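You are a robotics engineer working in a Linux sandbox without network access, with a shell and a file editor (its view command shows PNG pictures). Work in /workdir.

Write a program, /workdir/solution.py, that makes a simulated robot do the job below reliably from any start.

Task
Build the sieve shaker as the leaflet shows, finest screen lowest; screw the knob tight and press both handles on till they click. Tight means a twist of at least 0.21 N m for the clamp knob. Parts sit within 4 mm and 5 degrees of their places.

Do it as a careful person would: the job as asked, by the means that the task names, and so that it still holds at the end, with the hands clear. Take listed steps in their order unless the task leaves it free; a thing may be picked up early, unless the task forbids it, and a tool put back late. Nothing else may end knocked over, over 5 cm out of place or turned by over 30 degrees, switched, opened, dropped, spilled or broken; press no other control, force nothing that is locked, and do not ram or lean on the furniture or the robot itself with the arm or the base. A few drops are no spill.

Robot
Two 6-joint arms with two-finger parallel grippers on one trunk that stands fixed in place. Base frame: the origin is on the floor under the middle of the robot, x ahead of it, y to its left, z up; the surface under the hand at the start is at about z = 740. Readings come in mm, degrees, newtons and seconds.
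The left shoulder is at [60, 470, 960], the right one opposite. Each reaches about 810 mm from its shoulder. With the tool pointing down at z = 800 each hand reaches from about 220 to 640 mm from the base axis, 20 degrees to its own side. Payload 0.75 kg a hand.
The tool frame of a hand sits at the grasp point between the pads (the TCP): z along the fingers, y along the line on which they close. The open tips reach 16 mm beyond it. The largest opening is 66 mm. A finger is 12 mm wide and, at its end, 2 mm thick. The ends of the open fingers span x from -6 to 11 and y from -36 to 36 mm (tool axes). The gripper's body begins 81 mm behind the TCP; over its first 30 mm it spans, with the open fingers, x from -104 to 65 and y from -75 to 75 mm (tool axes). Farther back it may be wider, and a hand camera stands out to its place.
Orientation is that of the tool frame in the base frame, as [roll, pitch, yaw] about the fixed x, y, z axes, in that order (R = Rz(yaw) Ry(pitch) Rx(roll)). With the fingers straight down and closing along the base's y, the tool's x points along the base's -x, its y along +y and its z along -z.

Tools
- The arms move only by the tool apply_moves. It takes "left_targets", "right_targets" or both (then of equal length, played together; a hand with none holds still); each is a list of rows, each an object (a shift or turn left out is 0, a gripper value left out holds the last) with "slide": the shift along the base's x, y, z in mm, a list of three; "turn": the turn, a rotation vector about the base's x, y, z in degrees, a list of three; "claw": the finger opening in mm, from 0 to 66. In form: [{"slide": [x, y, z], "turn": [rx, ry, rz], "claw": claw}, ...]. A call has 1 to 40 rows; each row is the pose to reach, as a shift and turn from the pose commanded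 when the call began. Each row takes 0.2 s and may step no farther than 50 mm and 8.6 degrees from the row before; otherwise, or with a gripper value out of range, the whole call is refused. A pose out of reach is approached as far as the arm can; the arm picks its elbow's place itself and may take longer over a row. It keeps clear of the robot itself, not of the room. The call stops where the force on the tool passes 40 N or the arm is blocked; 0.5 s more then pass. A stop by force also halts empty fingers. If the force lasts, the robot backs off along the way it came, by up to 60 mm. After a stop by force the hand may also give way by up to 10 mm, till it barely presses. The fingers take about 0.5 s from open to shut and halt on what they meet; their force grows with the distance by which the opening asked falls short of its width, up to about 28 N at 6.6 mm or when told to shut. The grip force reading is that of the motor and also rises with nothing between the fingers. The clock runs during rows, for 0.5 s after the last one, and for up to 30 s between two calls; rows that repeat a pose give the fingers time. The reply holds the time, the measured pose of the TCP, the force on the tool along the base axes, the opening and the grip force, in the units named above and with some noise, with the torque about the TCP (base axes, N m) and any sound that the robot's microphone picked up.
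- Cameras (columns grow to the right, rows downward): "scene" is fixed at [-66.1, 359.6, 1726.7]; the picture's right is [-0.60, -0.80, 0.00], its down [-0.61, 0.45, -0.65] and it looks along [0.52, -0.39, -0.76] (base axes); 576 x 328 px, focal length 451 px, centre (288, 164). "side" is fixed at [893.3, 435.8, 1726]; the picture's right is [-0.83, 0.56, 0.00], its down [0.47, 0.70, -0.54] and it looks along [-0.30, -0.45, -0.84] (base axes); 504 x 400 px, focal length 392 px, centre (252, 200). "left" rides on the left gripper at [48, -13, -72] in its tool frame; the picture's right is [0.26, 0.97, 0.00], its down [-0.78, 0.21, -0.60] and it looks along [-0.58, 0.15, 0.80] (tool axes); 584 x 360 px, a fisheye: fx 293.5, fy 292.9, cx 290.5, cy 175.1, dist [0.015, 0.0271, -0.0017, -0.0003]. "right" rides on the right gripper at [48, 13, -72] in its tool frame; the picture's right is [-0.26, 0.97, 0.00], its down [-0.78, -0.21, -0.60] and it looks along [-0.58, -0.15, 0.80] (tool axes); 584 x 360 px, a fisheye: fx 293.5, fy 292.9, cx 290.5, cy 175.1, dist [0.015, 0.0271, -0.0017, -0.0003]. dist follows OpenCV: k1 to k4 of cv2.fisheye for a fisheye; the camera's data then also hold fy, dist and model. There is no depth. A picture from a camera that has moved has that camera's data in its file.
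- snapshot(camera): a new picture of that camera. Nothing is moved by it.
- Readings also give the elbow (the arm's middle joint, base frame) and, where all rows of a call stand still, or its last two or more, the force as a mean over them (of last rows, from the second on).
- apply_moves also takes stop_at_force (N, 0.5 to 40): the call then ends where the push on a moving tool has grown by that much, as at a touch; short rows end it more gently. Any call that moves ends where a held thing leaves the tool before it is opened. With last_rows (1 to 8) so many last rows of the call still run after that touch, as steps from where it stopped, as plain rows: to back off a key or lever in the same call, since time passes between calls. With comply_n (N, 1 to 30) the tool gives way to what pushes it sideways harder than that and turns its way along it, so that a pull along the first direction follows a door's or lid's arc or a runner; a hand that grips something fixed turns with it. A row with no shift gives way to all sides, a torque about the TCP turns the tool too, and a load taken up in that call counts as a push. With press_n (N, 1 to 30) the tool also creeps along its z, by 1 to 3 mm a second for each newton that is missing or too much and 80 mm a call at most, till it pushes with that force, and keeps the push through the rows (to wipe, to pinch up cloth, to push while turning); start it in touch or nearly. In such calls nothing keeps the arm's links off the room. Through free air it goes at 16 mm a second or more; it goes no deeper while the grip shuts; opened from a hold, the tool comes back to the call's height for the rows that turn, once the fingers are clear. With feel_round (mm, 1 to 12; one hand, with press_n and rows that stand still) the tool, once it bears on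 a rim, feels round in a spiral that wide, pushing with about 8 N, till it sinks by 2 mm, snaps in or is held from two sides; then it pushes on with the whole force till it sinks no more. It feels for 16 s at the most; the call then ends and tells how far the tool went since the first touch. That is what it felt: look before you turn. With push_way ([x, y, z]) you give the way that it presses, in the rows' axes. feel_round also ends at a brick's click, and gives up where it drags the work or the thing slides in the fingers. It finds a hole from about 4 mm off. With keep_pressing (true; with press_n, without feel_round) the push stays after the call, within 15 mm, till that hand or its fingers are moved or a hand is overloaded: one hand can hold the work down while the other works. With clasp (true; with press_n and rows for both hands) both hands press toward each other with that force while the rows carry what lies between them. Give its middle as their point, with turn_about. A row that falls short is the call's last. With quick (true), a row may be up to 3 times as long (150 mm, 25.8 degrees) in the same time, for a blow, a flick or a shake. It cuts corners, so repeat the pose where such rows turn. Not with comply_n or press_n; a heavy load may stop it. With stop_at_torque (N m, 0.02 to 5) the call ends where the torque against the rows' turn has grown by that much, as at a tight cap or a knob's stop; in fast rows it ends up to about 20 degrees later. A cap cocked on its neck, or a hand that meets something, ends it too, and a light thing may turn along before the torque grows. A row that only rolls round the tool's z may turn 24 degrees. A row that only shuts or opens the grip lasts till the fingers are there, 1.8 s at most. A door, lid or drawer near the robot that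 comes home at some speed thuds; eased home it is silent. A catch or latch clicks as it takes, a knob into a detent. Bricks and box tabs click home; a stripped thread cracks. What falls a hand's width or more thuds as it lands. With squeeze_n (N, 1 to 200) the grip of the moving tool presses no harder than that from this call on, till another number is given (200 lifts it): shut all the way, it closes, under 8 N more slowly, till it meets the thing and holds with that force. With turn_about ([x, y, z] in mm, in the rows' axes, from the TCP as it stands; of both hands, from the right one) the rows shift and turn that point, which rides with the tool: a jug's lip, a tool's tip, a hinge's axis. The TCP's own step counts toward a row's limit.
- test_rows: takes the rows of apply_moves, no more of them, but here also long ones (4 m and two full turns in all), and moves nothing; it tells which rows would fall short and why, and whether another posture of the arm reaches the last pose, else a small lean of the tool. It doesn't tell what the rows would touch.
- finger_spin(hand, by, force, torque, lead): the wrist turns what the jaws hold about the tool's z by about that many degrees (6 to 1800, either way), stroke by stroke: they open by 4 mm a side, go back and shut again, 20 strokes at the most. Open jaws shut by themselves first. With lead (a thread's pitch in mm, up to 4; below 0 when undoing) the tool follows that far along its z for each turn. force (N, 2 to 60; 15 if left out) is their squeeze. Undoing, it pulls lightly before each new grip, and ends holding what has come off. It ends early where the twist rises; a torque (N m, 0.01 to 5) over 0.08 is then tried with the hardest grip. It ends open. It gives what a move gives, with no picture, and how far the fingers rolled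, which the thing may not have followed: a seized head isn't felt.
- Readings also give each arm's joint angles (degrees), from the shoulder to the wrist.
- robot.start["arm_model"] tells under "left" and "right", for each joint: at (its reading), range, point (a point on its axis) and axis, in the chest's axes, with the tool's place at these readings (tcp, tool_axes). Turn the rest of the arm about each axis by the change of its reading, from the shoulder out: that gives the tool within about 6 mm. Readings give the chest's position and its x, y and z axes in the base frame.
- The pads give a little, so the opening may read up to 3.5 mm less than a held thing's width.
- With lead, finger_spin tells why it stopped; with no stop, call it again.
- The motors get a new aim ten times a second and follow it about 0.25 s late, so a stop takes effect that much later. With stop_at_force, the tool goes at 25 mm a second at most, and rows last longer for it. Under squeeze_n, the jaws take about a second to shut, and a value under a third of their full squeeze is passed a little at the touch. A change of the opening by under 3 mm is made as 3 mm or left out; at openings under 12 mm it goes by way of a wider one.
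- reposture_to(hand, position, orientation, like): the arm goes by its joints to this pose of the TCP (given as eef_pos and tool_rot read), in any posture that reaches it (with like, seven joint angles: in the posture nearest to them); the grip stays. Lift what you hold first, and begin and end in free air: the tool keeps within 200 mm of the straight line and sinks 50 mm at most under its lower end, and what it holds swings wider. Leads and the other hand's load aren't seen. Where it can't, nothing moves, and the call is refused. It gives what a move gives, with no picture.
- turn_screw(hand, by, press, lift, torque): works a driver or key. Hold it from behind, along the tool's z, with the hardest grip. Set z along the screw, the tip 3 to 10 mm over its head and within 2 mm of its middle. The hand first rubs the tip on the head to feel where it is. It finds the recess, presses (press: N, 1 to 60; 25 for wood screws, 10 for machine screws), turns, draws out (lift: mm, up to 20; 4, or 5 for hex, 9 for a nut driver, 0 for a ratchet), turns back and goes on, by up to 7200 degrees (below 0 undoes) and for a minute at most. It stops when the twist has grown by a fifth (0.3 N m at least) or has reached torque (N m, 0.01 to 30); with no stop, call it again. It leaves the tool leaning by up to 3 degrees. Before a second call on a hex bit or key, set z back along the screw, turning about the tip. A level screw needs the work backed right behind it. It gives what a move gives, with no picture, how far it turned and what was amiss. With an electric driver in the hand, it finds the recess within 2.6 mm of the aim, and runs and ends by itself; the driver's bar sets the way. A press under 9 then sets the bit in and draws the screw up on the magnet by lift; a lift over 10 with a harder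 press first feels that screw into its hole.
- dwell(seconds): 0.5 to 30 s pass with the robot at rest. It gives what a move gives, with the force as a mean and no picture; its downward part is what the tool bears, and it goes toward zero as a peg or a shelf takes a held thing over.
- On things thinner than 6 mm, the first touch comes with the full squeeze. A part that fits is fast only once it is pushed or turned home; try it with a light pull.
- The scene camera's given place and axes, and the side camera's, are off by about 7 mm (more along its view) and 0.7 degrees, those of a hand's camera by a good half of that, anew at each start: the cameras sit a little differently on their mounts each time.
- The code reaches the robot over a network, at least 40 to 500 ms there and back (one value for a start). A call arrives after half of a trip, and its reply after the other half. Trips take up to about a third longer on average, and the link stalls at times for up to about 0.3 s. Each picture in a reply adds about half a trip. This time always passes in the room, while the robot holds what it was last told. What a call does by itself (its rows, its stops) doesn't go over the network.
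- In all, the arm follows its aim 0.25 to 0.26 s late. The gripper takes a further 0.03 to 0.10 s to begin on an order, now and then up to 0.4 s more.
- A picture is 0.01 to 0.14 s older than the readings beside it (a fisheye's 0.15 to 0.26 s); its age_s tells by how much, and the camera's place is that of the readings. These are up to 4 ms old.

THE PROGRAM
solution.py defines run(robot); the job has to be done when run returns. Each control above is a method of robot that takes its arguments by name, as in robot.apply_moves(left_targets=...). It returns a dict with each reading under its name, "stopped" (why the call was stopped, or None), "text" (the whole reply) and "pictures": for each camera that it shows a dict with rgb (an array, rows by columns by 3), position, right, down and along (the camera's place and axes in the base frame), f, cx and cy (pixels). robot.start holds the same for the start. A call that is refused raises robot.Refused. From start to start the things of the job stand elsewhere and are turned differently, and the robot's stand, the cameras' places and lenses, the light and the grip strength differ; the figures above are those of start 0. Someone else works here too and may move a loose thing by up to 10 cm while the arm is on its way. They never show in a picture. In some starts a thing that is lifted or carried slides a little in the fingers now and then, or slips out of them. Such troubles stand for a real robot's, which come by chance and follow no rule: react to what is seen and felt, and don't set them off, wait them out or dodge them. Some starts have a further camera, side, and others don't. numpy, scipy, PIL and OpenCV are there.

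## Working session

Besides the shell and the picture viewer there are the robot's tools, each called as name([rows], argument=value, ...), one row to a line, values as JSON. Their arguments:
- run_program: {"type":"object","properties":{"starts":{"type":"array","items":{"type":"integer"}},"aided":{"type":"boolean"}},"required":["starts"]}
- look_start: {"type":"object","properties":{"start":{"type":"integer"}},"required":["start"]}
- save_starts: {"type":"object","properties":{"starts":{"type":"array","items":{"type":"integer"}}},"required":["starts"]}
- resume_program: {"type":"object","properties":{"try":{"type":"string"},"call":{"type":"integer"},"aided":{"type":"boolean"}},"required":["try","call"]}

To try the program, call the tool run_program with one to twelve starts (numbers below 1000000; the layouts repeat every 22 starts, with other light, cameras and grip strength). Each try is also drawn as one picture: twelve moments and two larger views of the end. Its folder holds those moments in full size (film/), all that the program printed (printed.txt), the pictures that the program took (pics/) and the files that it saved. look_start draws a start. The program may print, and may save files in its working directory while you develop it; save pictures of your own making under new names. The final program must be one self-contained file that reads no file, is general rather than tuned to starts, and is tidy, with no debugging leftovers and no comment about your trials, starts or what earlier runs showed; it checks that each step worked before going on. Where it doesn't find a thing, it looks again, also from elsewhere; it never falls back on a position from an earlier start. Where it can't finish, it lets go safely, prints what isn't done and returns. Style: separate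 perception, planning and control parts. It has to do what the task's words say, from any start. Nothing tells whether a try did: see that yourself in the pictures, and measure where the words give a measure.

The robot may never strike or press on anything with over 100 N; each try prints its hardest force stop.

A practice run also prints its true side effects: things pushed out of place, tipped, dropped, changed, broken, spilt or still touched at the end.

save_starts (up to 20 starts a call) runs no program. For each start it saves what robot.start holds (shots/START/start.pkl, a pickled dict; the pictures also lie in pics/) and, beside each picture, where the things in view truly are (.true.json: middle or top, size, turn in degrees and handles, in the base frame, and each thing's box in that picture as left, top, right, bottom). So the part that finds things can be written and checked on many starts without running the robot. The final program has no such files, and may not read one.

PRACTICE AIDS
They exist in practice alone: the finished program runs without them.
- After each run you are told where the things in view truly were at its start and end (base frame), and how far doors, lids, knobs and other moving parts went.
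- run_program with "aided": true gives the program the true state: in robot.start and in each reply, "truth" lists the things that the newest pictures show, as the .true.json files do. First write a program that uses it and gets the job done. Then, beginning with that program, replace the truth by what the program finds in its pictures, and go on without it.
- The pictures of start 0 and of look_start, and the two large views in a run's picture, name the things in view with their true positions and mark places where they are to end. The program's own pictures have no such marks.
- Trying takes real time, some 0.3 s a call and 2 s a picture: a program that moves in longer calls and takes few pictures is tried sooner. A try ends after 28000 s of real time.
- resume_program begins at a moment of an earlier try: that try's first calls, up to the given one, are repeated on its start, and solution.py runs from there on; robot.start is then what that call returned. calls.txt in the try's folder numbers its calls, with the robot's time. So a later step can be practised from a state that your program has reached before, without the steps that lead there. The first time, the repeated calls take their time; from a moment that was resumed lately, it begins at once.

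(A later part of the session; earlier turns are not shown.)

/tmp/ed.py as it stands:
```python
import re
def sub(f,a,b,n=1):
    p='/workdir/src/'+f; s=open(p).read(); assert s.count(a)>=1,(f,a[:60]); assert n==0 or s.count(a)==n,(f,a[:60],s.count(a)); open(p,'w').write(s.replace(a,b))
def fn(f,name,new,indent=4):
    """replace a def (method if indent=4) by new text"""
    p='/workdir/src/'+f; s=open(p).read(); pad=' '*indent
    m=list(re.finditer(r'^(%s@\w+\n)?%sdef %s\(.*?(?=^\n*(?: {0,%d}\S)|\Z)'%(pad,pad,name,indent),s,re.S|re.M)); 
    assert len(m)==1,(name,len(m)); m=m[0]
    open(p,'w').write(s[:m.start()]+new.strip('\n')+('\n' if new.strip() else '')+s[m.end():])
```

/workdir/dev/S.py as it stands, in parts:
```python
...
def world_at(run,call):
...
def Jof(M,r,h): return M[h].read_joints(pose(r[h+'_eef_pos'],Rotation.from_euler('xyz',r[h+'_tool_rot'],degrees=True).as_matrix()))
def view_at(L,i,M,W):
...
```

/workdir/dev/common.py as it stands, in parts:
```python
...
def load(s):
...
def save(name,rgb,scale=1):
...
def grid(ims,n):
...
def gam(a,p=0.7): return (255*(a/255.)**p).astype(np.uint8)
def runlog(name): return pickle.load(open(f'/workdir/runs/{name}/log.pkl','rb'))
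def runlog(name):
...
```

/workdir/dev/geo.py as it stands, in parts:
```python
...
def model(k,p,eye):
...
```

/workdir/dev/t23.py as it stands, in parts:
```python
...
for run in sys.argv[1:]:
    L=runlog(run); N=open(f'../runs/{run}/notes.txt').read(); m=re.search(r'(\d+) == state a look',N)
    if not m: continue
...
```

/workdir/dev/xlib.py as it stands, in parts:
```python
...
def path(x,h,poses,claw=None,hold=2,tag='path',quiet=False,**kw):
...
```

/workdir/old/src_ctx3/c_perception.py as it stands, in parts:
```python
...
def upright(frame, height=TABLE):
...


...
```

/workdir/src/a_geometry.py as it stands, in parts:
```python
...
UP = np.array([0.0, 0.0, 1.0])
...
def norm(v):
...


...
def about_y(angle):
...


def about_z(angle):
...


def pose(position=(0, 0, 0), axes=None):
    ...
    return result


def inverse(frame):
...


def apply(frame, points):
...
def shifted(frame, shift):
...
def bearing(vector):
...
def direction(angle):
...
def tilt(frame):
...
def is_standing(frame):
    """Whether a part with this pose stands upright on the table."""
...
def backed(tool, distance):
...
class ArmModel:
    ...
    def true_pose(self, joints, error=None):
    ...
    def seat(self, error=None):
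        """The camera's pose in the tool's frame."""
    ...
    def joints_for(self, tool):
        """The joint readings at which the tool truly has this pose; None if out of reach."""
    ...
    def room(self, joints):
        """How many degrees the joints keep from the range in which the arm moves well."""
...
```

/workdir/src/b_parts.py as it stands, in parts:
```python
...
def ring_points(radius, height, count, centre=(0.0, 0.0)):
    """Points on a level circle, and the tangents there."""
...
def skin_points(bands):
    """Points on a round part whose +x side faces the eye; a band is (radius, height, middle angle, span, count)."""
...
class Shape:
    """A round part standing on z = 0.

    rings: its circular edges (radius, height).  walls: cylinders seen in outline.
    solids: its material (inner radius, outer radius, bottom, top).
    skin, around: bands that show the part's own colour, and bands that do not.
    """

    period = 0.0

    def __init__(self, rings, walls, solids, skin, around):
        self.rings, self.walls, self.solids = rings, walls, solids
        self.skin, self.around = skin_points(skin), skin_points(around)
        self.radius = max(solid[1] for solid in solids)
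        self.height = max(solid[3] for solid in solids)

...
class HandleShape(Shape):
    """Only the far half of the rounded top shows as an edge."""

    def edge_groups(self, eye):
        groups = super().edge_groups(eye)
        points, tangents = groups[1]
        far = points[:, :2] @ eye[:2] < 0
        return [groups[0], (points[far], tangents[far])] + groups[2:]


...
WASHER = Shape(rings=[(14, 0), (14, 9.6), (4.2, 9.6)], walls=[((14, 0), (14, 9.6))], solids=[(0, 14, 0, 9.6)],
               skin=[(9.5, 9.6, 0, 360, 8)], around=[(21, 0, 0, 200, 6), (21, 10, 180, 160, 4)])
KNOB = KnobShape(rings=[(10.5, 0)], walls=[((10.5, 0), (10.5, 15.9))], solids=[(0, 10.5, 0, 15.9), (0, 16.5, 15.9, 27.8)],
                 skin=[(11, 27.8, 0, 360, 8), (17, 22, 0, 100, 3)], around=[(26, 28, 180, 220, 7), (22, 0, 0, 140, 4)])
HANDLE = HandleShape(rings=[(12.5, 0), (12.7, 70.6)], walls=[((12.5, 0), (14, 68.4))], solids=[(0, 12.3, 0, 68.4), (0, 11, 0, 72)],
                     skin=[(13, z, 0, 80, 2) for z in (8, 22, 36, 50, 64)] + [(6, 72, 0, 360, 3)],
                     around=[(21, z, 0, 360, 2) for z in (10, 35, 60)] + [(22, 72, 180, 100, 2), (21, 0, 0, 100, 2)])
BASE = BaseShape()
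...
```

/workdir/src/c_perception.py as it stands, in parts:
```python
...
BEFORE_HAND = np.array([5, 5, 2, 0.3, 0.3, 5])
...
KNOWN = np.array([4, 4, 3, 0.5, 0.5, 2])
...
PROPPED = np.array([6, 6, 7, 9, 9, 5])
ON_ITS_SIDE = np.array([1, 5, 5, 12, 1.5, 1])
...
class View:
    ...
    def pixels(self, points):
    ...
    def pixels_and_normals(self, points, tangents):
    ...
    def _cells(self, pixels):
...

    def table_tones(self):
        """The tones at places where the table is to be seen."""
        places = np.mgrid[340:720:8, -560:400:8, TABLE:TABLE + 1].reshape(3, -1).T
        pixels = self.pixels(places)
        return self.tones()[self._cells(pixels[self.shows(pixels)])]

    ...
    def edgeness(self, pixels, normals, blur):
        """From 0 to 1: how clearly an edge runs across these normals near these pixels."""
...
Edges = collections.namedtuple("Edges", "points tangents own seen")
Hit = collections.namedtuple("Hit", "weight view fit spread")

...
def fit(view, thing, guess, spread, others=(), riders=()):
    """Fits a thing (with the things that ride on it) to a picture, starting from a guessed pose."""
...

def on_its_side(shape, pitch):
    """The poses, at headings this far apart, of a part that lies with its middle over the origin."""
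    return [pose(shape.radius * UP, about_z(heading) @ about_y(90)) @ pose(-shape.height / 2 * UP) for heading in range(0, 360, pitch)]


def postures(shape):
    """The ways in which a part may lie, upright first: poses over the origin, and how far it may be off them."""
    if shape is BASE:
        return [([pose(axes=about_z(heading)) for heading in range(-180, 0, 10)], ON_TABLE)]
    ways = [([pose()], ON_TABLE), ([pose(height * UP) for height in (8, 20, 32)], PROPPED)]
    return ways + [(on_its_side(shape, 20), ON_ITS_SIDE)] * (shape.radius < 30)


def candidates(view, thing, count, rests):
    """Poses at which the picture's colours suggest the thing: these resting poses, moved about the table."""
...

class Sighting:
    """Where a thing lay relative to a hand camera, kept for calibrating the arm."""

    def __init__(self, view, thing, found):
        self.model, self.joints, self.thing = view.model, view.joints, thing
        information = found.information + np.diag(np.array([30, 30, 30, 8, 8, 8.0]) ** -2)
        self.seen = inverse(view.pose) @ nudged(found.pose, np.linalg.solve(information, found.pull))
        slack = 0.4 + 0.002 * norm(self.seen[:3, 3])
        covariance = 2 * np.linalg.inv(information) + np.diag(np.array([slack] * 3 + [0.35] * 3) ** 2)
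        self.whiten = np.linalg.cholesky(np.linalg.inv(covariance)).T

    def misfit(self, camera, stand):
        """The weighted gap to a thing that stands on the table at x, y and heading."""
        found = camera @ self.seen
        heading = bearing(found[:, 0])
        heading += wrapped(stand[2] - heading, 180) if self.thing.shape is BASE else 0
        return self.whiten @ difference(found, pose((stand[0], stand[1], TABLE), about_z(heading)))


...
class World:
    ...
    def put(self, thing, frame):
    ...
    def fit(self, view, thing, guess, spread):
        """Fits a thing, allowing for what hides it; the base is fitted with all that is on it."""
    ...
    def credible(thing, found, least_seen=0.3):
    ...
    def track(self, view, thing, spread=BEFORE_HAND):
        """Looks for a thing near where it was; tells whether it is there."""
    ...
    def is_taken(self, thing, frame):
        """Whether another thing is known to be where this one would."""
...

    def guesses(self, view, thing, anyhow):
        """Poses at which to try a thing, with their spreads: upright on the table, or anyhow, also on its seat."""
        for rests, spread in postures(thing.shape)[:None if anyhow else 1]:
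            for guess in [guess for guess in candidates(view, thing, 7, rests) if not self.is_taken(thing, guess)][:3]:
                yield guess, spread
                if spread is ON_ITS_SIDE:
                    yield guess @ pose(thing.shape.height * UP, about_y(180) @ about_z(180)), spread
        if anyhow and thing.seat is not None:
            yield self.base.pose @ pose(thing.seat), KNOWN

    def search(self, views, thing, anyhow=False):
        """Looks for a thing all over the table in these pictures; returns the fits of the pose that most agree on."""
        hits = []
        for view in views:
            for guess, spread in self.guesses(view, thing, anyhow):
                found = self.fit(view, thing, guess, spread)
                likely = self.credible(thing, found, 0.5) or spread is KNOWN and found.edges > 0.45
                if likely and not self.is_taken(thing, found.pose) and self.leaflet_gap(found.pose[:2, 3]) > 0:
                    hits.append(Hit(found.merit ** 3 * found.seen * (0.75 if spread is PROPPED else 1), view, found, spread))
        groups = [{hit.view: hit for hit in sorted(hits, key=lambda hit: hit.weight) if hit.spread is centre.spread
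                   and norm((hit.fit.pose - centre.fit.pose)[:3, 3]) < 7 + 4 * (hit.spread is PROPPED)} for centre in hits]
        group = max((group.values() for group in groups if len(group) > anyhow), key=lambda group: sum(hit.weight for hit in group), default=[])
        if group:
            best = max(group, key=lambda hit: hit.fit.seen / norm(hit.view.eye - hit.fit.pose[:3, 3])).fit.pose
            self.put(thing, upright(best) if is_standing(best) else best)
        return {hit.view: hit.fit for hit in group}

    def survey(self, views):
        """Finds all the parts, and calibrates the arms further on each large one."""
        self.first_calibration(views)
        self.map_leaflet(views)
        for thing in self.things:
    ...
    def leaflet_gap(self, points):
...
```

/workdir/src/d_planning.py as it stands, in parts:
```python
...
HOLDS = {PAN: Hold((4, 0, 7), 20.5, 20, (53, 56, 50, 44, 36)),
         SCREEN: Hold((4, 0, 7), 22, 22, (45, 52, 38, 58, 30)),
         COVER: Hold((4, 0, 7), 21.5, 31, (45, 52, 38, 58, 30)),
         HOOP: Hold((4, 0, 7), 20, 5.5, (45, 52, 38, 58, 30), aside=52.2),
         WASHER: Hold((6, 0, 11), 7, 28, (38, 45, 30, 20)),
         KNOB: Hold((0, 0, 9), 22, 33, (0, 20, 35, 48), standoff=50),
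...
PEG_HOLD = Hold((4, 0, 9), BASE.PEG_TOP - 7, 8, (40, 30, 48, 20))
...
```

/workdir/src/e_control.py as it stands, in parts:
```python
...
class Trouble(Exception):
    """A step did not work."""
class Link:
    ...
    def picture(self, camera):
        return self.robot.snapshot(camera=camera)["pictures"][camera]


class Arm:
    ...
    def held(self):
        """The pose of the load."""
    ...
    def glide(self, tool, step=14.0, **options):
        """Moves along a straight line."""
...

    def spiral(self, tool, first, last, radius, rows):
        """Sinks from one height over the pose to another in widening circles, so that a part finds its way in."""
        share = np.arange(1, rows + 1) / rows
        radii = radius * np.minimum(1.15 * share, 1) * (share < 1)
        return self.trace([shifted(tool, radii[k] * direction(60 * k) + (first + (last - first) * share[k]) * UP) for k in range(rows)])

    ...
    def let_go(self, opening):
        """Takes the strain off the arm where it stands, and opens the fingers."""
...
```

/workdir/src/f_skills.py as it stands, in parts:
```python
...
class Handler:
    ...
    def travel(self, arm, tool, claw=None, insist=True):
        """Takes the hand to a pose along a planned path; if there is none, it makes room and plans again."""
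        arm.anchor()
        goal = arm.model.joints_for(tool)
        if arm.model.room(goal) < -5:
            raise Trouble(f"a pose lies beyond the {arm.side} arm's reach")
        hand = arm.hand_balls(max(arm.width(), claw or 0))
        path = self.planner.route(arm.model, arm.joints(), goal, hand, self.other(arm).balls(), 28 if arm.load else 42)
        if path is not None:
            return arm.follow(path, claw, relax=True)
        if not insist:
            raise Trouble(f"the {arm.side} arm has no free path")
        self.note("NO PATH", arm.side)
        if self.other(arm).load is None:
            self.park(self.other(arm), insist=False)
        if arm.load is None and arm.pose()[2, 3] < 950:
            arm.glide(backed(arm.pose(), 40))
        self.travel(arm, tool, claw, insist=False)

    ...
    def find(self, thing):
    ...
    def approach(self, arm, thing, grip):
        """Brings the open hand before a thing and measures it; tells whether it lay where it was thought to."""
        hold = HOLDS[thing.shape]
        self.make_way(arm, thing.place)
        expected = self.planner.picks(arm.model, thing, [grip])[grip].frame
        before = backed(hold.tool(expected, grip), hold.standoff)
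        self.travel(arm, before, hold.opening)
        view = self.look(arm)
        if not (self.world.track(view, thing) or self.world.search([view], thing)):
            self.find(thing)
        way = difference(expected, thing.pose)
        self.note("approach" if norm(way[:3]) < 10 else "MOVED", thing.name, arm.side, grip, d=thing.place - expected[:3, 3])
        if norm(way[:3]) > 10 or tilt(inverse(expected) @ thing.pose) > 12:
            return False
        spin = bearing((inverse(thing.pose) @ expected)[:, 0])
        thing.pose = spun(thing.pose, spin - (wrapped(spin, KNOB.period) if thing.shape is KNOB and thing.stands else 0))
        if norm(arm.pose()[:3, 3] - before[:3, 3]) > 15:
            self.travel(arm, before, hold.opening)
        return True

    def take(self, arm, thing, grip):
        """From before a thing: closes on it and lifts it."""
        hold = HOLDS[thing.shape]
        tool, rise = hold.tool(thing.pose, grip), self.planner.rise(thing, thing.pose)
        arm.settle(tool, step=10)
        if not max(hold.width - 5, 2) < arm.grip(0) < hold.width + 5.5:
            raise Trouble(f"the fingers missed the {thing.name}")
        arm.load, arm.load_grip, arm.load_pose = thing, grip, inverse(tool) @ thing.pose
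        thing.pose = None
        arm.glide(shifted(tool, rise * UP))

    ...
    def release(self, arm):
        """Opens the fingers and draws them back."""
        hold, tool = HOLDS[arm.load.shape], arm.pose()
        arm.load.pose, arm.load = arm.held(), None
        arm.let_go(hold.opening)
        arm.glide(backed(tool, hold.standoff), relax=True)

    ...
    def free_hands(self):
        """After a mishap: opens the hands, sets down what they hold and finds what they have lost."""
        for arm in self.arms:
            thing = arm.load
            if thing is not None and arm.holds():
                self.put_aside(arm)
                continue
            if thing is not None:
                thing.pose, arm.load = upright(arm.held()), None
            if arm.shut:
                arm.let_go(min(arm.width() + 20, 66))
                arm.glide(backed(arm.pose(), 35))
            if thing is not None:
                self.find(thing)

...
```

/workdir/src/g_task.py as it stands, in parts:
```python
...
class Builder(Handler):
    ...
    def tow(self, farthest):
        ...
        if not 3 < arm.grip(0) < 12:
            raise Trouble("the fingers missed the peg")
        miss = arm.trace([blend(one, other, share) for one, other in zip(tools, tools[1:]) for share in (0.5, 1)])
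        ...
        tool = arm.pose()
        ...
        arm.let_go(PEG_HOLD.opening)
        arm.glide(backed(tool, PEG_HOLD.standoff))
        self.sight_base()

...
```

```bash
cd /workdir; for s in 13 14 15 16; do echo "=== $s"; grep "####\|TROUBLE\|MOVED\|RAKE\| # \|PATH\|Error" runs/023_start$s/notes.txt | cut -c1-170 | head -34; done
```

```text
=== 13
37 #### dropped handle at=(495.0 -120.0 763.4)
60 #### handle est [489. -76. 752.] tilt 90 head 70 | true [490.0, -80.0, 754.0] tilt 87 yaw 161.0
60 TROUBLE neither hand can take the handle
62 #### handle est [489. -76. 752.] tilt 90 head 70 | true [490.0, -80.0, 754.0] tilt 87 yaw 161.0
62 TROUBLE neither hand can take the handle
64 #### handle est [489. -76. 752.] tilt 90 head 70 | true [490.0, -80.0, 754.0] tilt 87 yaw 161.0
64 TROUBLE neither hand can take the handle
66 #### handle est [489. -76. 752.] tilt 90 head 70 | true [490.0, -80.0, 754.0] tilt 87 yaw 161.0
66 TROUBLE neither hand can take the handle
68 #### handle est [489. -76. 752.] tilt 90 head 70 | true [490.0, -80.0, 754.0] tilt 87 yaw 161.0
68 TROUBLE neither hand can take the handle
68 #### GAVE UP neither hand can take the handle
77 #### dropped knob at=(495.0 -165.0 765.9)
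113 #### knob est [ 471. -177.  754.] tilt 0 head 0 | true [480.0, -176.0, 755.0] tilt 70 yaw -77.0
117 TROUBLE the fingers missed the knob
122 #### knob est [ 471. -178.  754.] tilt 0 head 0 | true [480.0, -176.0, 755.0] tilt 70 yaw -77.0
130 MOVED knob right (0, 0) d=(28.4 6.0 16.1)
150 #### fetched (0, 0)
158 #### put est [ 392. -162.  753.] tilt 0 head 0 | true [394.0, -164.0, 754.0] tilt 0 yaw 72.0
168 #### dropped coarse screen at=(455.8 -598.3 781.3)
177 #### coarse screen est [ 459. -600.  771.] tilt 15 head -59 | true [458.0, -600.0, 771.0] tilt 15 yaw -89.0
182 #### fetched (45, 0)
190 #### put est [ 467. -328.  755.] tilt 0 head 0 | true [467.0, -331.0, 755.0] tilt 0 yaw -42.0
200 #### dropped handle at=(405.0 -75.0 763.4)
236 #### TROUBLE the handle cannot be found
236 #### handle est [394. -98. 776.] tilt 0 head 0 | true [440.0, -102.0, 754.0] tilt 87 yaw -145.0
271 TROUBLE the handle cannot be found
273 #### handle est [394. -98. 776.] tilt 0 head 0 | true [440.0, -102.0, 754.0] tilt 87 yaw -145.0
295 MOVED handle right (45, 0) d=(66.5 -30.8 12.3)
300 #### fetched (60, 0)
308 #### put est [ 465. -205.  775.] tilt 0 head 0 | true [466.0, -209.0, 776.0] tilt 180 yaw 131.0
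318 #### dropped pan at=(477.4 -550.6 781.3)
327 #### pan est [ 488. -552.  765.] tilt 19 head -31 | true [478.0, -555.0, 773.0] tilt 20 yaw -79.0
332 #### fetched (53, 0)
=== 14
38 #### dropped handle at=(405.0 -255.0 763.4)
47 #### handle est [ 430. -242.  752.] tilt 90 head -159 | true [430.0, -242.0, 754.0] tilt 87 yaw -69.0
53 #### fetched (45, 0)
62 #### put est [ 408. -240.  777.] tilt 0 head 0 | true [406.0, -240.0, 776.0] tilt 180 yaw 176.0
72 #### dropped knob at=(390.0 -150.0 765.9)
108 #### knob est [ 388. -180.  759.] tilt 9 head -124 | true [388.0, -169.0, 755.0] tilt 71 yaw -85.0
112 TROUBLE the fingers missed the knob
117 #### knob est [ 389. -178.  755.] tilt 7 head -123 | true [388.0, -169.0, 755.0] tilt 71 yaw -85.0
125 MOVED knob right (0, 0) d=(-10.0 35.4 -1.66)
130 #### fetched (0, 0)
144 #### put est [ 388. -157.  754.] tilt 0 head 0 | true [395.0, -146.0, 755.0] tilt 71 yaw -127.0
153 #### dropped coarse screen at=(690.1 -615.1 782.3)
162 #### coarse screen est [ 697. -617.  755.] tilt 0 head 0 | true [683.0, -621.0, 764.0] tilt 8 yaw -102.0
168 #### fetched (45, 0)
177 #### put est [ 475. -338.  756.] tilt 0 head 0 | true [471.0, -340.0, 756.0] tilt 0 yaw -10.0
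187 #### dropped handle at=(450.0 -150.0 763.4)
223 #### TROUBLE the handle cannot be found
223 #### handle est [ 439. -127.  776.] tilt 0 head 0 | true [486.0, -113.0, 754.0] tilt 87 yaw -12.0
258 TROUBLE the handle cannot be found
260 #### handle est [ 439. -127.  776.] tilt 0 head 0 | true [486.0, -113.0, 754.0] tilt 87 yaw -12.0
295 TROUBLE the handle cannot be found
297 #### handle est [ 439. -127.  776.] tilt 0 head 0 | true [486.0, -113.0, 754.0] tilt 87 yaw -12.0
332 TROUBLE the handle cannot be found
334 #### handle est [ 439. -127.  776.] tilt 0 head 0 | true [486.0, -113.0, 754.0] tilt 87 yaw -12.0
369 TROUBLE the handle cannot be found
371 #### handle est [ 439. -127.  776.] tilt 0 head 0 | true [486.0, -113.0, 754.0] tilt 87 yaw -12.0
406 TROUBLE the handle cannot be found
406 #### GAVE UP the handle cannot be found
417 #### dropped pan at=(563.2 -478.5 781.3)
452 #### pan est [ 558. -484.  769.] tilt 18 head 20 | true [553.0, -485.0, 771.0] tilt 18 yaw -120.0
458 #### fetched (53, 0)
466 #### put est [392.  15. 755.] tilt 0 head 0 | true [393.0, 14.0, 755.0] tilt 0 yaw -75.0
477 #### dropped hoop at=(728.5 -393.5 779.8)
486 #### hoop est [ 728. -390.  760.] tilt 6 head -36 | true [725.0, -394.0, 761.0] tilt 6 yaw -117.0
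=== 15
37 #### dropped handle at=(480.0 -255.0 763.4)
72 #### TROUBLE the handle cannot be found
72 #### handle est [ 442. -290.  776.] tilt 0 head 0 | true [403.0, -186.0, 776.0] tilt 0 yaw -66.0
106 TROUBLE the handle cannot be found
108 #### handle est [ 442. -290.  776.] tilt 0 head 0 | true [403.0, -186.0, 776.0] tilt 0 yaw -66.0
142 TROUBLE the handle cannot be found
144 #### handle est [ 442. -290.  776.] tilt 0 head 0 | true [403.0, -186.0, 776.0] tilt 0 yaw -66.0
178 TROUBLE the handle cannot be found
180 #### handle est [ 442. -290.  776.] tilt 0 head 0 | true [403.0, -186.0, 776.0] tilt 0 yaw -66.0
214 TROUBLE the handle cannot be found
216 #### handle est [ 442. -290.  776.] tilt 0 head 0 | true [403.0, -186.0, 776.0] tilt 0 yaw -66.0
250 TROUBLE the handle cannot be found
250 #### GAVE UP the handle cannot be found
260 #### dropped knob at=(465.0 -135.0 765.9)
262 #### TROUBLE the way leaves the right arm's reach
262 #### knob est [446. -99. 754.] tilt 0 head 0 | true [457.0, -123.0, 778.0] tilt 44 yaw -104.0
270 MOVED knob right (0, 0) d=(44.7 -18.3 0.00)
278 MOVED knob right (0, 0) d=(-7.9 -5.1 11.4)
290 TROUBLE the fingers missed the knob
295 #### knob est [ 486. -130.  763.] tilt 10 head -128 | true [485.0, -114.0, 757.0] tilt 93 yaw -47.0
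297 MOVED knob right (0, 0) d=(10.2 22.4 -9.1)
302 TROUBLE the fingers missed the knob
307 #### knob est [ 496. -107.  755.] tilt 0 head 0 | true [492.0, -104.0, 757.0] tilt 93 yaw -59.0
312 TROUBLE the fingers missed the knob
317 #### knob est [ 500. -102.  755.] tilt 0 head 0 | true [496.0, -101.0, 757.0] tilt 93 yaw -30.0
328 TROUBLE the fingers missed the knob
333 #### knob est [508. -97. 754.] tilt 0 head 0 | true [502.0, -95.0, 757.0] tilt 93 yaw -59.0
335 MOVED knob right (0, 0) d=(7.2 11.6 0.00)
381 #### fetched (0, 0)
389 #### put est [ 465. -225.  754.] tilt 0 head 0 | true [462.0, -223.0, 754.0] tilt 0 yaw -28.0
399 #### dropped coarse screen at=(599.3 -524.9 782.3)
408 #### coarse screen est [ 604. -527.  755.] tilt 0 head 0 | true [597.0, -522.0, 763.0] tilt 7 yaw -95.0
414 #### fetched (45, 0)
423 #### put est [ 391. -390.  755.] tilt 0 head 0 | true [390.0, -388.0, 755.0] tilt 0 yaw 1.0
=== 16
37 #### dropped handle at=(405.0 -165.0 763.4)
46 #### handle est [ 403. -225.  752.] tilt 90 head 140 | true [405.0, -224.0, 754.0] tilt 87 yaw 55.0
51 #### fetched (45, 0)
59 #### put est [ 410. -209.  777.] tilt 0 head 0 | true [413.0, -209.0, 776.0] tilt 180 yaw -147.0
65 # stopped in row 3 (right hand): the held thing left the tool; the commanded pose is now the measured one
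65 #### GAVE UP the right arm was stopped: stopped in row 3 (right hand): the held thing left the tool; the commanded pose is now the measured one
75 #### dropped coarse screen at=(548.9 -300.6 779.9)
84 #### coarse screen est [ 550. -301.  755.] tilt 0 head 0 | true [551.0, -298.0, 762.0] tilt 6 yaw -72.0
89 #### fetched (45, 0)
97 #### put est [ 466. -314.  755.] tilt 0 head 0 | true [469.0, -313.0, 755.0] tilt 0 yaw -71.0
101 #### GAVE UP the fingers missed the handle
112 #### dropped pan at=(495.0 -583.5 781.4)
121 #### pan est [ 500. -594.  760.] tilt 16 head -74 | true [497.0, -587.0, 771.0] tilt 18 yaw -119.0
126 #### fetched (53, 0)
135 #### put est [393. -12. 754.] tilt 0 head 0 | true [393.0, -13.0, 755.0] tilt 0 yaw -88.0
145 #### dropped hoop at=(598.9 -588.7 782.4)
180 #### TROUBLE the hoop cannot be found
180 #### hoop est [ 563. -566.  755.] tilt 0 head 0 | true [607.0, -577.0, 764.0] tilt 10 yaw -82.0
188 MOVED hoop right (52, -1) d=(41.0 -12.3 8.3)
194 #### fetched (45, -1)
202 #### put est [ 406. -466.  754.] tilt 0 head 0 | true [410.0, -463.0, 755.0] tilt 0 yaw -58.0
```

```bash
cd /workdir/dev; cat > t25.py <<'EOF'
from S import *
ims=[]
for spec in sys.argv[1:]:
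    run,i,x,y=spec.split(':'); run='023_start'+run; L=runlog(run); M,W=world_at(run,28); i=int(i)
    while L[i]['call']!='snapshot': i-=1
    v=view_at(L,i,M,W); p=np.array([float(x),float(y),754]); u=v.pixels(p); r=int(50*v.focal[0]/norm(p-v.eye))
    im=cv2.getRectSubPix(gam(np.clip(v.rgb,0,255)),(2*r,2*r),tuple(map(float,u))); im=cv2.resize(im[::-1,::-1],(280,280),interpolation=cv2.INTER_CUBIC); cv2.putText(im,f'{run[9:]}:{i} d{norm(p-v.eye):.0f}',(4,14),0,.5,(255,255,0),1); ims.append(im)
save('a',grid(ims,5))
EOF
python t25.py 14:43:430:-242 14:45:430:-242 14:47:430:-242 14:49:430:-242 16:48:405:-224 13:295:440:-102 13:297:440:-102 14:192:486:-113 14:194:486:-113 14:196:486:-113 13:115:480:-176 13:84:480:-176 14:110:388:-169 15:297:485:-114 15:299:485:-114
```

```text
(no output)
```

View /workdir/v/a.png

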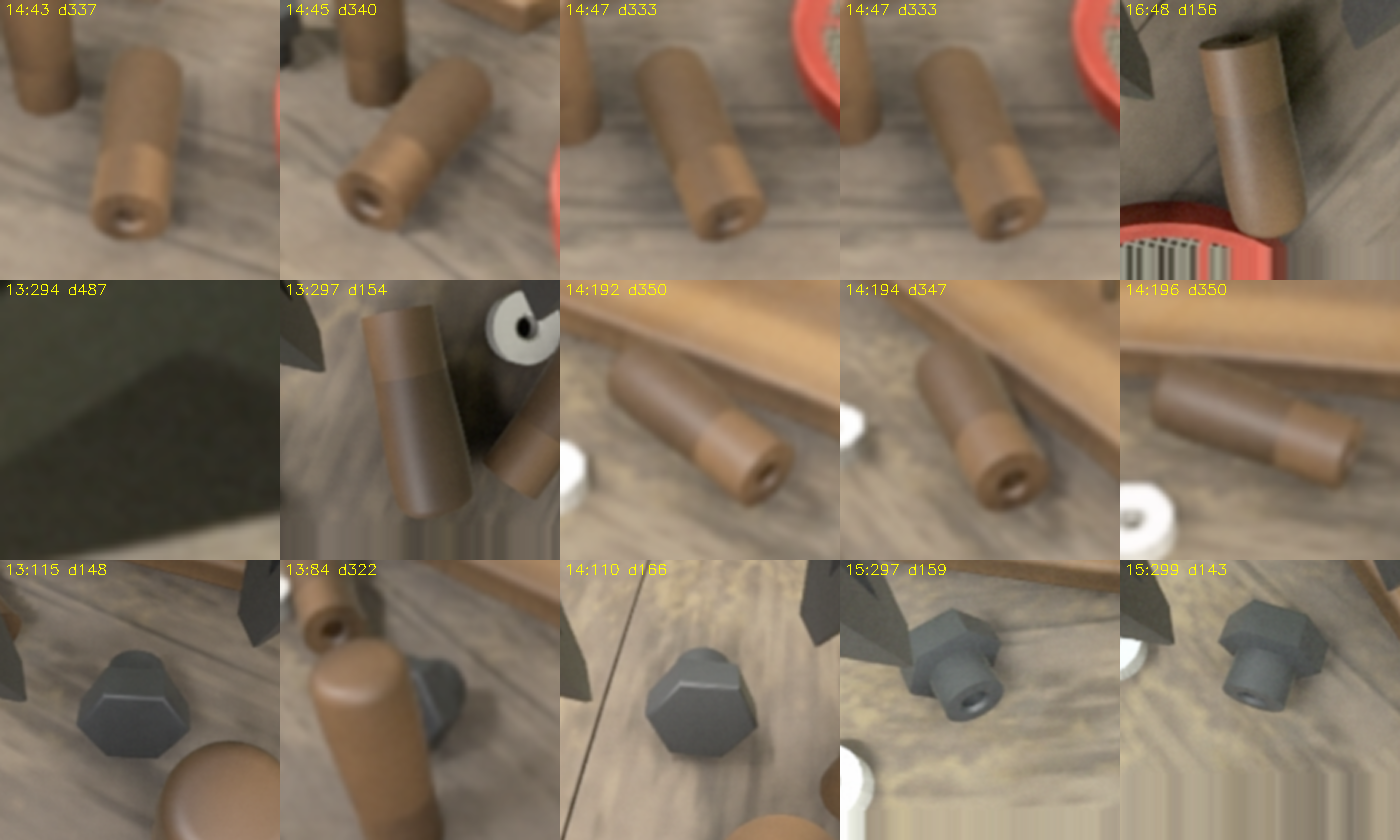

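```bash
cd /workdir/dev; cat > t26.py <<'EOF'
from S import *
import re
def prof(v,P):
    eye=apply(inverse(P),v.eye); out=[]
    for z in np.arange(16,32,1.):
        p,t=ring_points(12.5+z*.022,z,40); k=(p[:,:2]@eye[:2])>0.3*12.5*norm(eye[:2])
        out.append(v.edgeness(*v.pixels_and_normals(apply(P,p[k]),t[k]@P[:3,:3].T),0).mean())
    return np.array(out)
for run in ['022_start0','022_start2','022_start4','022_start6','022_start8','021_start1']:
    L=runlog(run); N=open(f'../runs/{run}/notes.txt').read(); i=int(re.search(r'(\d+) == state a look',N)[1]); M,W=world_at(run,i)
    j=int(re.search(r'(\d+) approach handle',N)[1]); v=view_at(L,j,M,W); fs=[W.fit(v,h,h.pose,BEFORE_HAND) for h in W.handles]; f=max(fs,key=lambda f:f.edges*f.seen)
    print(run,'%.2f'%f.edges,(prof(v,f.pose)*100).astype(int))
for run,i,c,hd in (('14',47,(430,-242),21),('16',48,(405,-224),-40),('14',196,(486,-113),None),('13',297,(440,-102),None)):
    run='023_start'+run; L=runlog(run); M,W=world_at(run,28); v=view_at(L,i,M,W); h=W.handles[0]
    fs=[(fit(v,h,shifted(r,(*c,740)),ON_ITS_SIDE)) for r in on_its_side(HANDLE,20)]; fs.sort(key=lambda f:-f.edges)
    a=fs[0]; b=next(f for f in fs if tilt(inverse(a.pose)@f.pose)>150)
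    for f in (a,b): print(run,i,'e%.2f c%.2f head %.0f tilt %.0f'%(f.edges,f.colour,bearing(f.pose[:,2]),tilt(f.pose)),apply(f.pose,(0,0,36)),(prof(v,f.pose)*100).astype(int))
EOF
python t26.py
```

```text
022_start0 0.00 [2 4 6 8 6 7 8 5 2 3 3 3 1 4 6 2]
022_start2 0.84 [ 2  1  0  3  5 14 24 26 13  6  6  6  6  6  5  4]
022_start4 0.00 [0 0 0 0 0 0 0 0 0 0 0 0 0 0 0 0]
022_start6 0.83 [ 2  2  3  4  7 14 24 22  9  5  6  4  4  6  7  7]
022_start8 0.83 [ 0  0  0  0  5 16 19 19 10  0  0  0  0  0  0  0]
021_start1 0.63 [ 3  5  5  6  4  4 12 14  4  7  3  1  2  4  5  5]
023_start14 47 e0.76 c0.69 head -159 tilt 90 [ 430.11 -241.84  752.16] [6 5 5 4 4 4 4 4 4 4 4 5 5 5 6 5]
023_start14 47 e0.71 c0.51 head 21 tilt 90 [ 430.35 -240.97  752.71] [ 3  3  5  9 15 23 26 26 21 16 10  8  6  7  6  5]
023_start16 48 e0.64 c0.15 head -41 tilt 88 [ 403.04 -224.18  753.68] [ 1  1  0  1  3  4 11  5  0  0  2  2  0  0  1  0]
023_start16 48 e0.61 c0.34 head 141 tilt 90 [ 404.45 -224.52  752.05] [3 0 0 1 2 2 2 3 3 2 0 0 0 0 0 0]
023_start14 196 e0.59 c0.31 head -112 tilt 90 [ 487.08 -112.2   752.26] [0 0 0 0 0 0 0 1 1 0 0 0 0 0 0 0]
023_start14 196 e0.49 c0.17 head 76 tilt 90 [ 486.83 -106.12  752.39] [2 2 0 0 1 0 0 0 0 0 0 0 0 0 0 0]
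023_start13 297 e0.63 c0.20 head -56 tilt 89 [438.03 -99.64 752.98] [0 0 0 0 0 1 7 0 0 0 0 0 0 0 0 0]
023_start13 297 e0.58 c0.19 head 128 tilt 90 [438.16 -98.34 752.14] [0 0 0 0 0 0 0 2 0 0 0 0 0 0 0 0]
```

```bash
cd /workdir; python - <<'EOF'
import sys; sys.path.insert(0,'/tmp')
from ed import *
b='b_parts.py'; c='c_perception.py'; f='f_skills.py'
sub(b,'''    skin, around: bands that show the part's own colour, and bands that do not.
''','''    skin, around: bands that show the part's own colour, and bands that do not.
    lies: how it rests when fallen over (tilt, height of its foot).
''')
sub(b,'''solids, skin, around):
        self.rings, self.walls, self.solids = rings, walls, solids''','''solids, skin, around, lies=()):
        self.rings, self.walls, self.solids, self.lies = rings, walls, solids, lies''')
sub(b,"(21, 10, 180, 160, 4)])","(21, 10, 180, 160, 4)], lies=[(90, 14)])")
sub(b,"(22, 0, 0, 140, 4)])","(22, 0, 0, 140, 4)],\n                 lies=[(70, 10), (93, 17.6)])")
sub(b,"(21, 0, 0, 100, 2)])","(21, 0, 0, 100, 2)],\n                     lies=[(88, 12.3)])")
sub(b,'''    """Only the far half of the rounded top shows as an edge."""
''','''    """Only the far half of the rounded top shows as an edge.  The shade of the wood changes at a seam near the foot."""

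    SEAM = 22.5
''')
fn(c,'on_its_side','''
def on_its_side(shape, pitch):
    """The poses, at headings this far apart, of a fallen part with its middle over the origin."""
    return [pose(foot * UP - shape.height / 2 * direction(heading), about_z(heading) @ about_y(lean))
            for lean, foot in shape.lies for heading in range(0, 360, pitch)]
''',0)
sub(c,"[(on_its_side(shape, 20), ON_ITS_SIDE)] * (shape.radius < 30)","[(on_its_side(shape, 20), ON_ITS_SIDE)] * bool(shape.lies)")
sub(c,"class Sighting:",'''def right_way_round(views, frame):
    """A lying handle's pose or its reverse, whichever has the seam where the shade of the wood changes."""
    def seam_step(view, frame):
        side = bearing(apply(inverse(frame), view.eye))
        bands = [skin_points([(12.5, HANDLE.SEAM + way * off, side, 90, 7) for off in (2, 3.5, 5)]) for way in (-1, 1)]
        under, over = (view.shade(view.pixels(apply(frame, band))) for band in bands)
        return abs(np.median(under - over))

    reverse = frame @ pose(HANDLE.height * UP, about_y(180))
    return max((frame, reverse), key=lambda frame: sum(seam_step(view, frame) for view in views))


class Sighting:''')
sub(c,'''    def table_tones(self):''','''    def shade(self, pixels):
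        return np.log(self.rgb[self._cells(pixels)][..., 0] + 4)

    def table_tones(self):''')
fn(c,'guesses','''
    def guesses(self, view, thing, anyhow):
        """Poses at which to try a thing, with their spreads: upright on the table, or anyhow, also on its seat."""
        for rests, spread in postures(thing.shape)[:None if anyhow else 1]:
            free = [guess for guess in candidates(view, thing, 30 if anyhow else 7, rests) if not self.is_taken(thing, guess)]
            for guess in free[:8 if anyhow else 3]:
                yield guess, spread
        if anyhow and thing.seat is not None:
            yield self.base.pose @ pose(thing.seat), KNOWN
''')
fn(c,'search','''
    def search(self, views, thing, anyhow=False):
        """Looks for a thing all over the table in these pictures; returns the fits of the pose that most agree on."""
        hits = []
        for view in views:
            for guess, spread in self.guesses(view, thing, anyhow):
                found = self.fit(view, thing, guess, spread)
                likely = self.credible(thing, found, 0.5) or spread is KNOWN and found.edges > 0.45
                if likely and not self.is_taken(thing, found.pose) and self.leaflet_gap(found.pose[:2, 3]) > 0:
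                    weight = found.merit ** 3 * found.seen * (0.75 if spread is PROPPED else 1)
                    hits.append(Hit(weight, view, found, spread, apply(found.pose, thing.shape.height / 2 * UP)))
        hits.sort(key=lambda hit: hit.weight)
        groups = [{hit.view: hit for hit in hits if hit.spread is centre.spread and norm(hit.middle - centre.middle) < 8}.values() for centre in hits]
        group = max((group for group in groups if len(group) > anyhow), key=lambda group: sum(hit.weight for hit in group), default=[])
        if group:
            best = max(group, key=lambda hit: hit.fit.seen * hit.fit.edges / norm(hit.view.eye - hit.middle)).fit.pose
            if thing.shape is HANDLE and tilt(best) > 60:
                best = right_way_round([hit.view for hit in group], best)
            self.put(thing, upright(best) if is_standing(best) else best)
        return {hit.view: hit.fit for hit in group}
''')
sub(c,'"weight view fit spread"','"weight view fit spread middle"')
sub(f,"(self.world.track(view, thing) or self.world.search([view], thing))","(self.world.track(view, thing) or thing.stands and self.world.search([view], thing))")
sub(f,'''< hold.width + 5.5:
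            raise Trouble(f"the fingers missed the {thing.name}")''','''< hold.width + 5.5:
            arm.let_go(hold.opening)
            arm.retreat(hold.standoff)
            self.find(thing)
            raise Trouble(f"the fingers missed the {thing.name}")''')
sub(f,'''        hold, tool = HOLDS[arm.load.shape], arm.pose()
        arm.load.pose, arm.load = arm.held(), None
        arm.let_go(hold.opening)
        arm.glide(backed(tool, hold.standoff), relax=True)''','''        hold = HOLDS[arm.load.shape]
        arm.load.pose, arm.load = arm.held(), None
        arm.let_go(hold.opening)
        arm.retreat(hold.standoff)''')
sub(f,"arm.glide(backed(arm.pose(), 35))","arm.retreat(35)")
sub(f,"arm.glide(backed(arm.pose(), 40))","arm.retreat(40)")
g='g_task.py'
sub(g,"arm.glide(backed(arm.pose(), 35))","arm.retreat(35)")
sub(g,"arm.glide(backed(arm.pose(), 40))","arm.retreat(40)")
sub(g,"arm.glide(backed(tool, PEG_HOLD.standoff))","arm.retreat(PEG_HOLD.standoff)")
sub('e_control.py','''    def spiral(''','''    def retreat(self, distance):
        """Draws the fingers back along their length, as far as the arm's reach allows."""
        tools = [backed(self.pose(), share * distance) for share in (0.25, 0.5, 0.75, 1)]
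        if tools := list(itertools.takewhile(lambda tool: self.model.room(self.model.joints_for(tool)) > -6, tools)):
            self.glide(tools[-1], relax=True)

    def spiral(''')
EOF
cat > dev/t27.py <<'EOF'
from S import *
import re
for s in sys.argv[1:]:
    run='023_start'+s; L=runlog(run); N=open(f'../runs/{run}/notes.txt').read(); sts=[int(x) for x in re.findall(r'(\d+) == state',N)]
    for m in re.finditer(r'(\d+) #### dropped (.*) at',N):
        i=int(m[1]); M,W=world_at(run,max(x for x in sts if x<i)); name=m[2]
        idx=[j for j in range(i,i+12) if L[j]['call']=='snapshot'][:3]; views=[view_at(L,j,M,W) for j in idx]
        k=i
        while not (L[k]['args'].get('right_targets',[{}])[-1].get('claw')==0 and k<i-2): k-=1
        P=M['right'].true_pose(Jof(M,L[k],'right'))[:3,3]; th=min([t for t in W.things if t.name==name],key=lambda t:norm(t.place-P))
        # other things where they truly are
        t=time.process_time(); g=W.search(views,th,True); c=apply(th.pose,th.shape.height/2*UP)
        TN={'pan':'catch pan','hoop':'wooden hoop','knob':'clamp knob','handle':'wooden handle'}
        T=[t for j in idx for t in L[j].get('truth',[]) if t['name']==TN.get(name,name) and t['tilt']>2]
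        print(s,i,name,len(g),' '.join('%.2f/%.2f'%(f.edges,f.colour) for f in g.values()),c.round(0),'tilt %.0f head %.0f'%(tilt(th.pose),bearing(th.pose[:,2])),[(t['centre'],t['tilt']) for t in T[-1:]],'%.0fs'%(time.process_time()-t))
EOF
cd dev; python t27.py 13 14 > /tmp/o1 & python t27.py 15 16 > /tmp/o2; wait; cat /tmp/o1 /tmp/o2
```

```text
13 37 handle 2 0.71/0.45 0.77/0.63 [488. -80. 753.] tilt 92 head 71 [([490.0, -80.0, 754.0], 87)] 5s
13 77 knob 0  [ 429. -135.  754.] tilt 0 head 0 [([480.0, -176.0, 755.0], 70)] 9s
13 168 coarse screen 2 0.76/0.83 0.76/0.98 [ 459. -600.  771.] tilt 15 head -59 [([458.0, -600.0, 771.0], 15)] 2s
13 200 handle 0  [ 446. -214.  776.] tilt 0 head 0 [([440.0, -102.0, 754.0], 87)] 6s
13 318 pan 3 0.51/0.67 0.58/0.67 0.59/0.64 [ 488. -556.  763.] tilt 19 head -33 [([478.0, -555.0, 773.0], 20)] 2s
13 351 hoop 3 0.83/0.63 0.74/0.81 0.80/0.77 [389. 119. 770.] tilt 17 head 93 [([390.0, 119.0, 770.0], 17)] 3s
14 38 handle 2 0.72/0.57 0.75/0.68 [ 429. -242.  753.] tilt 92 head 21 [([430.0, -242.0, 754.0], 87)] 6s
14 72 knob 2 0.42/0.97 0.45/0.99 [ 388. -171.  757.] tilt 93 head -72 [([388.0, -169.0, 755.0], 71)] 7s
14 153 coarse screen 3 0.72/0.82 0.74/0.87 0.72/0.85 [ 697. -617.  755.] tilt 0 head 0 [([683.0, -621.0, 764.0], 8)] 2s
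14 187 handle 0  [ 450. -189.  776.] tilt 0 head 0 [([486.0, -113.0, 754.0], 87)] 5s
14 417 pan 0  [397. 119. 755.] tilt 0 head 0 [([553.0, -485.0, 771.0], 18)] 2s
14 477 hoop 3 0.78/0.85 0.79/0.88 0.82/0.90 [ 728. -390.  760.] tilt 6 head -36 [([725.0, -394.0, 761.0], 6)] 2s
15 37 handle 0  [ 390. -105.  776.] tilt 0 head 0 [([312.0, -150.0, 754.0], 87)] 5s
15 260 knob 2 0.35/0.97 0.43/0.98 [ 490. -116.  754.] tilt 0 head 0 [([485.0, -114.0, 757.0], 93)] 7s
15 399 coarse screen 3 0.69/0.66 0.73/0.78 0.73/0.94 [ 604. -527.  755.] tilt 0 head 0 [([597.0, -522.0, 763.0], 7)] 2s
15 433 handle 3 0.71/0.40 0.68/0.49 0.68/0.72 [ 315. -150.  754.] tilt 88 head -150 [([462.0, -84.0, 754.0], 88)] 5s
15 514 pan 3 0.57/0.68 0.50/0.77 0.55/0.72 [ 426. -627.  755.] tilt 0 head 0 [] 2s
15 553 hoop 0  [ 478. -531.  755.] tilt 0 head 0 [([532.0, -71.0, 779.0], 5)] 2s
16 37 handle 2 0.68/0.61 0.68/0.68 [ 403. -225.  754.] tilt 92 head -38 [([509.0, -186.0, 754.0], 87)] 5s
16 75 coarse screen 3 0.74/0.89 0.74/0.91 0.77/0.99 [ 553. -299.  755.] tilt 0 head 0 [([551.0, -298.0, 762.0], 6)] 2s
16 112 pan 3 0.53/0.65 0.53/0.66 0.55/0.69 [ 500. -594.  760.] tilt 16 head -74 [([497.0, -587.0, 771.0], 18)] 2s
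16 145 hoop 0  [ 452. -499.  755.] tilt 0 head 0 [([607.0, -577.0, 764.0], 10)] 2s
```

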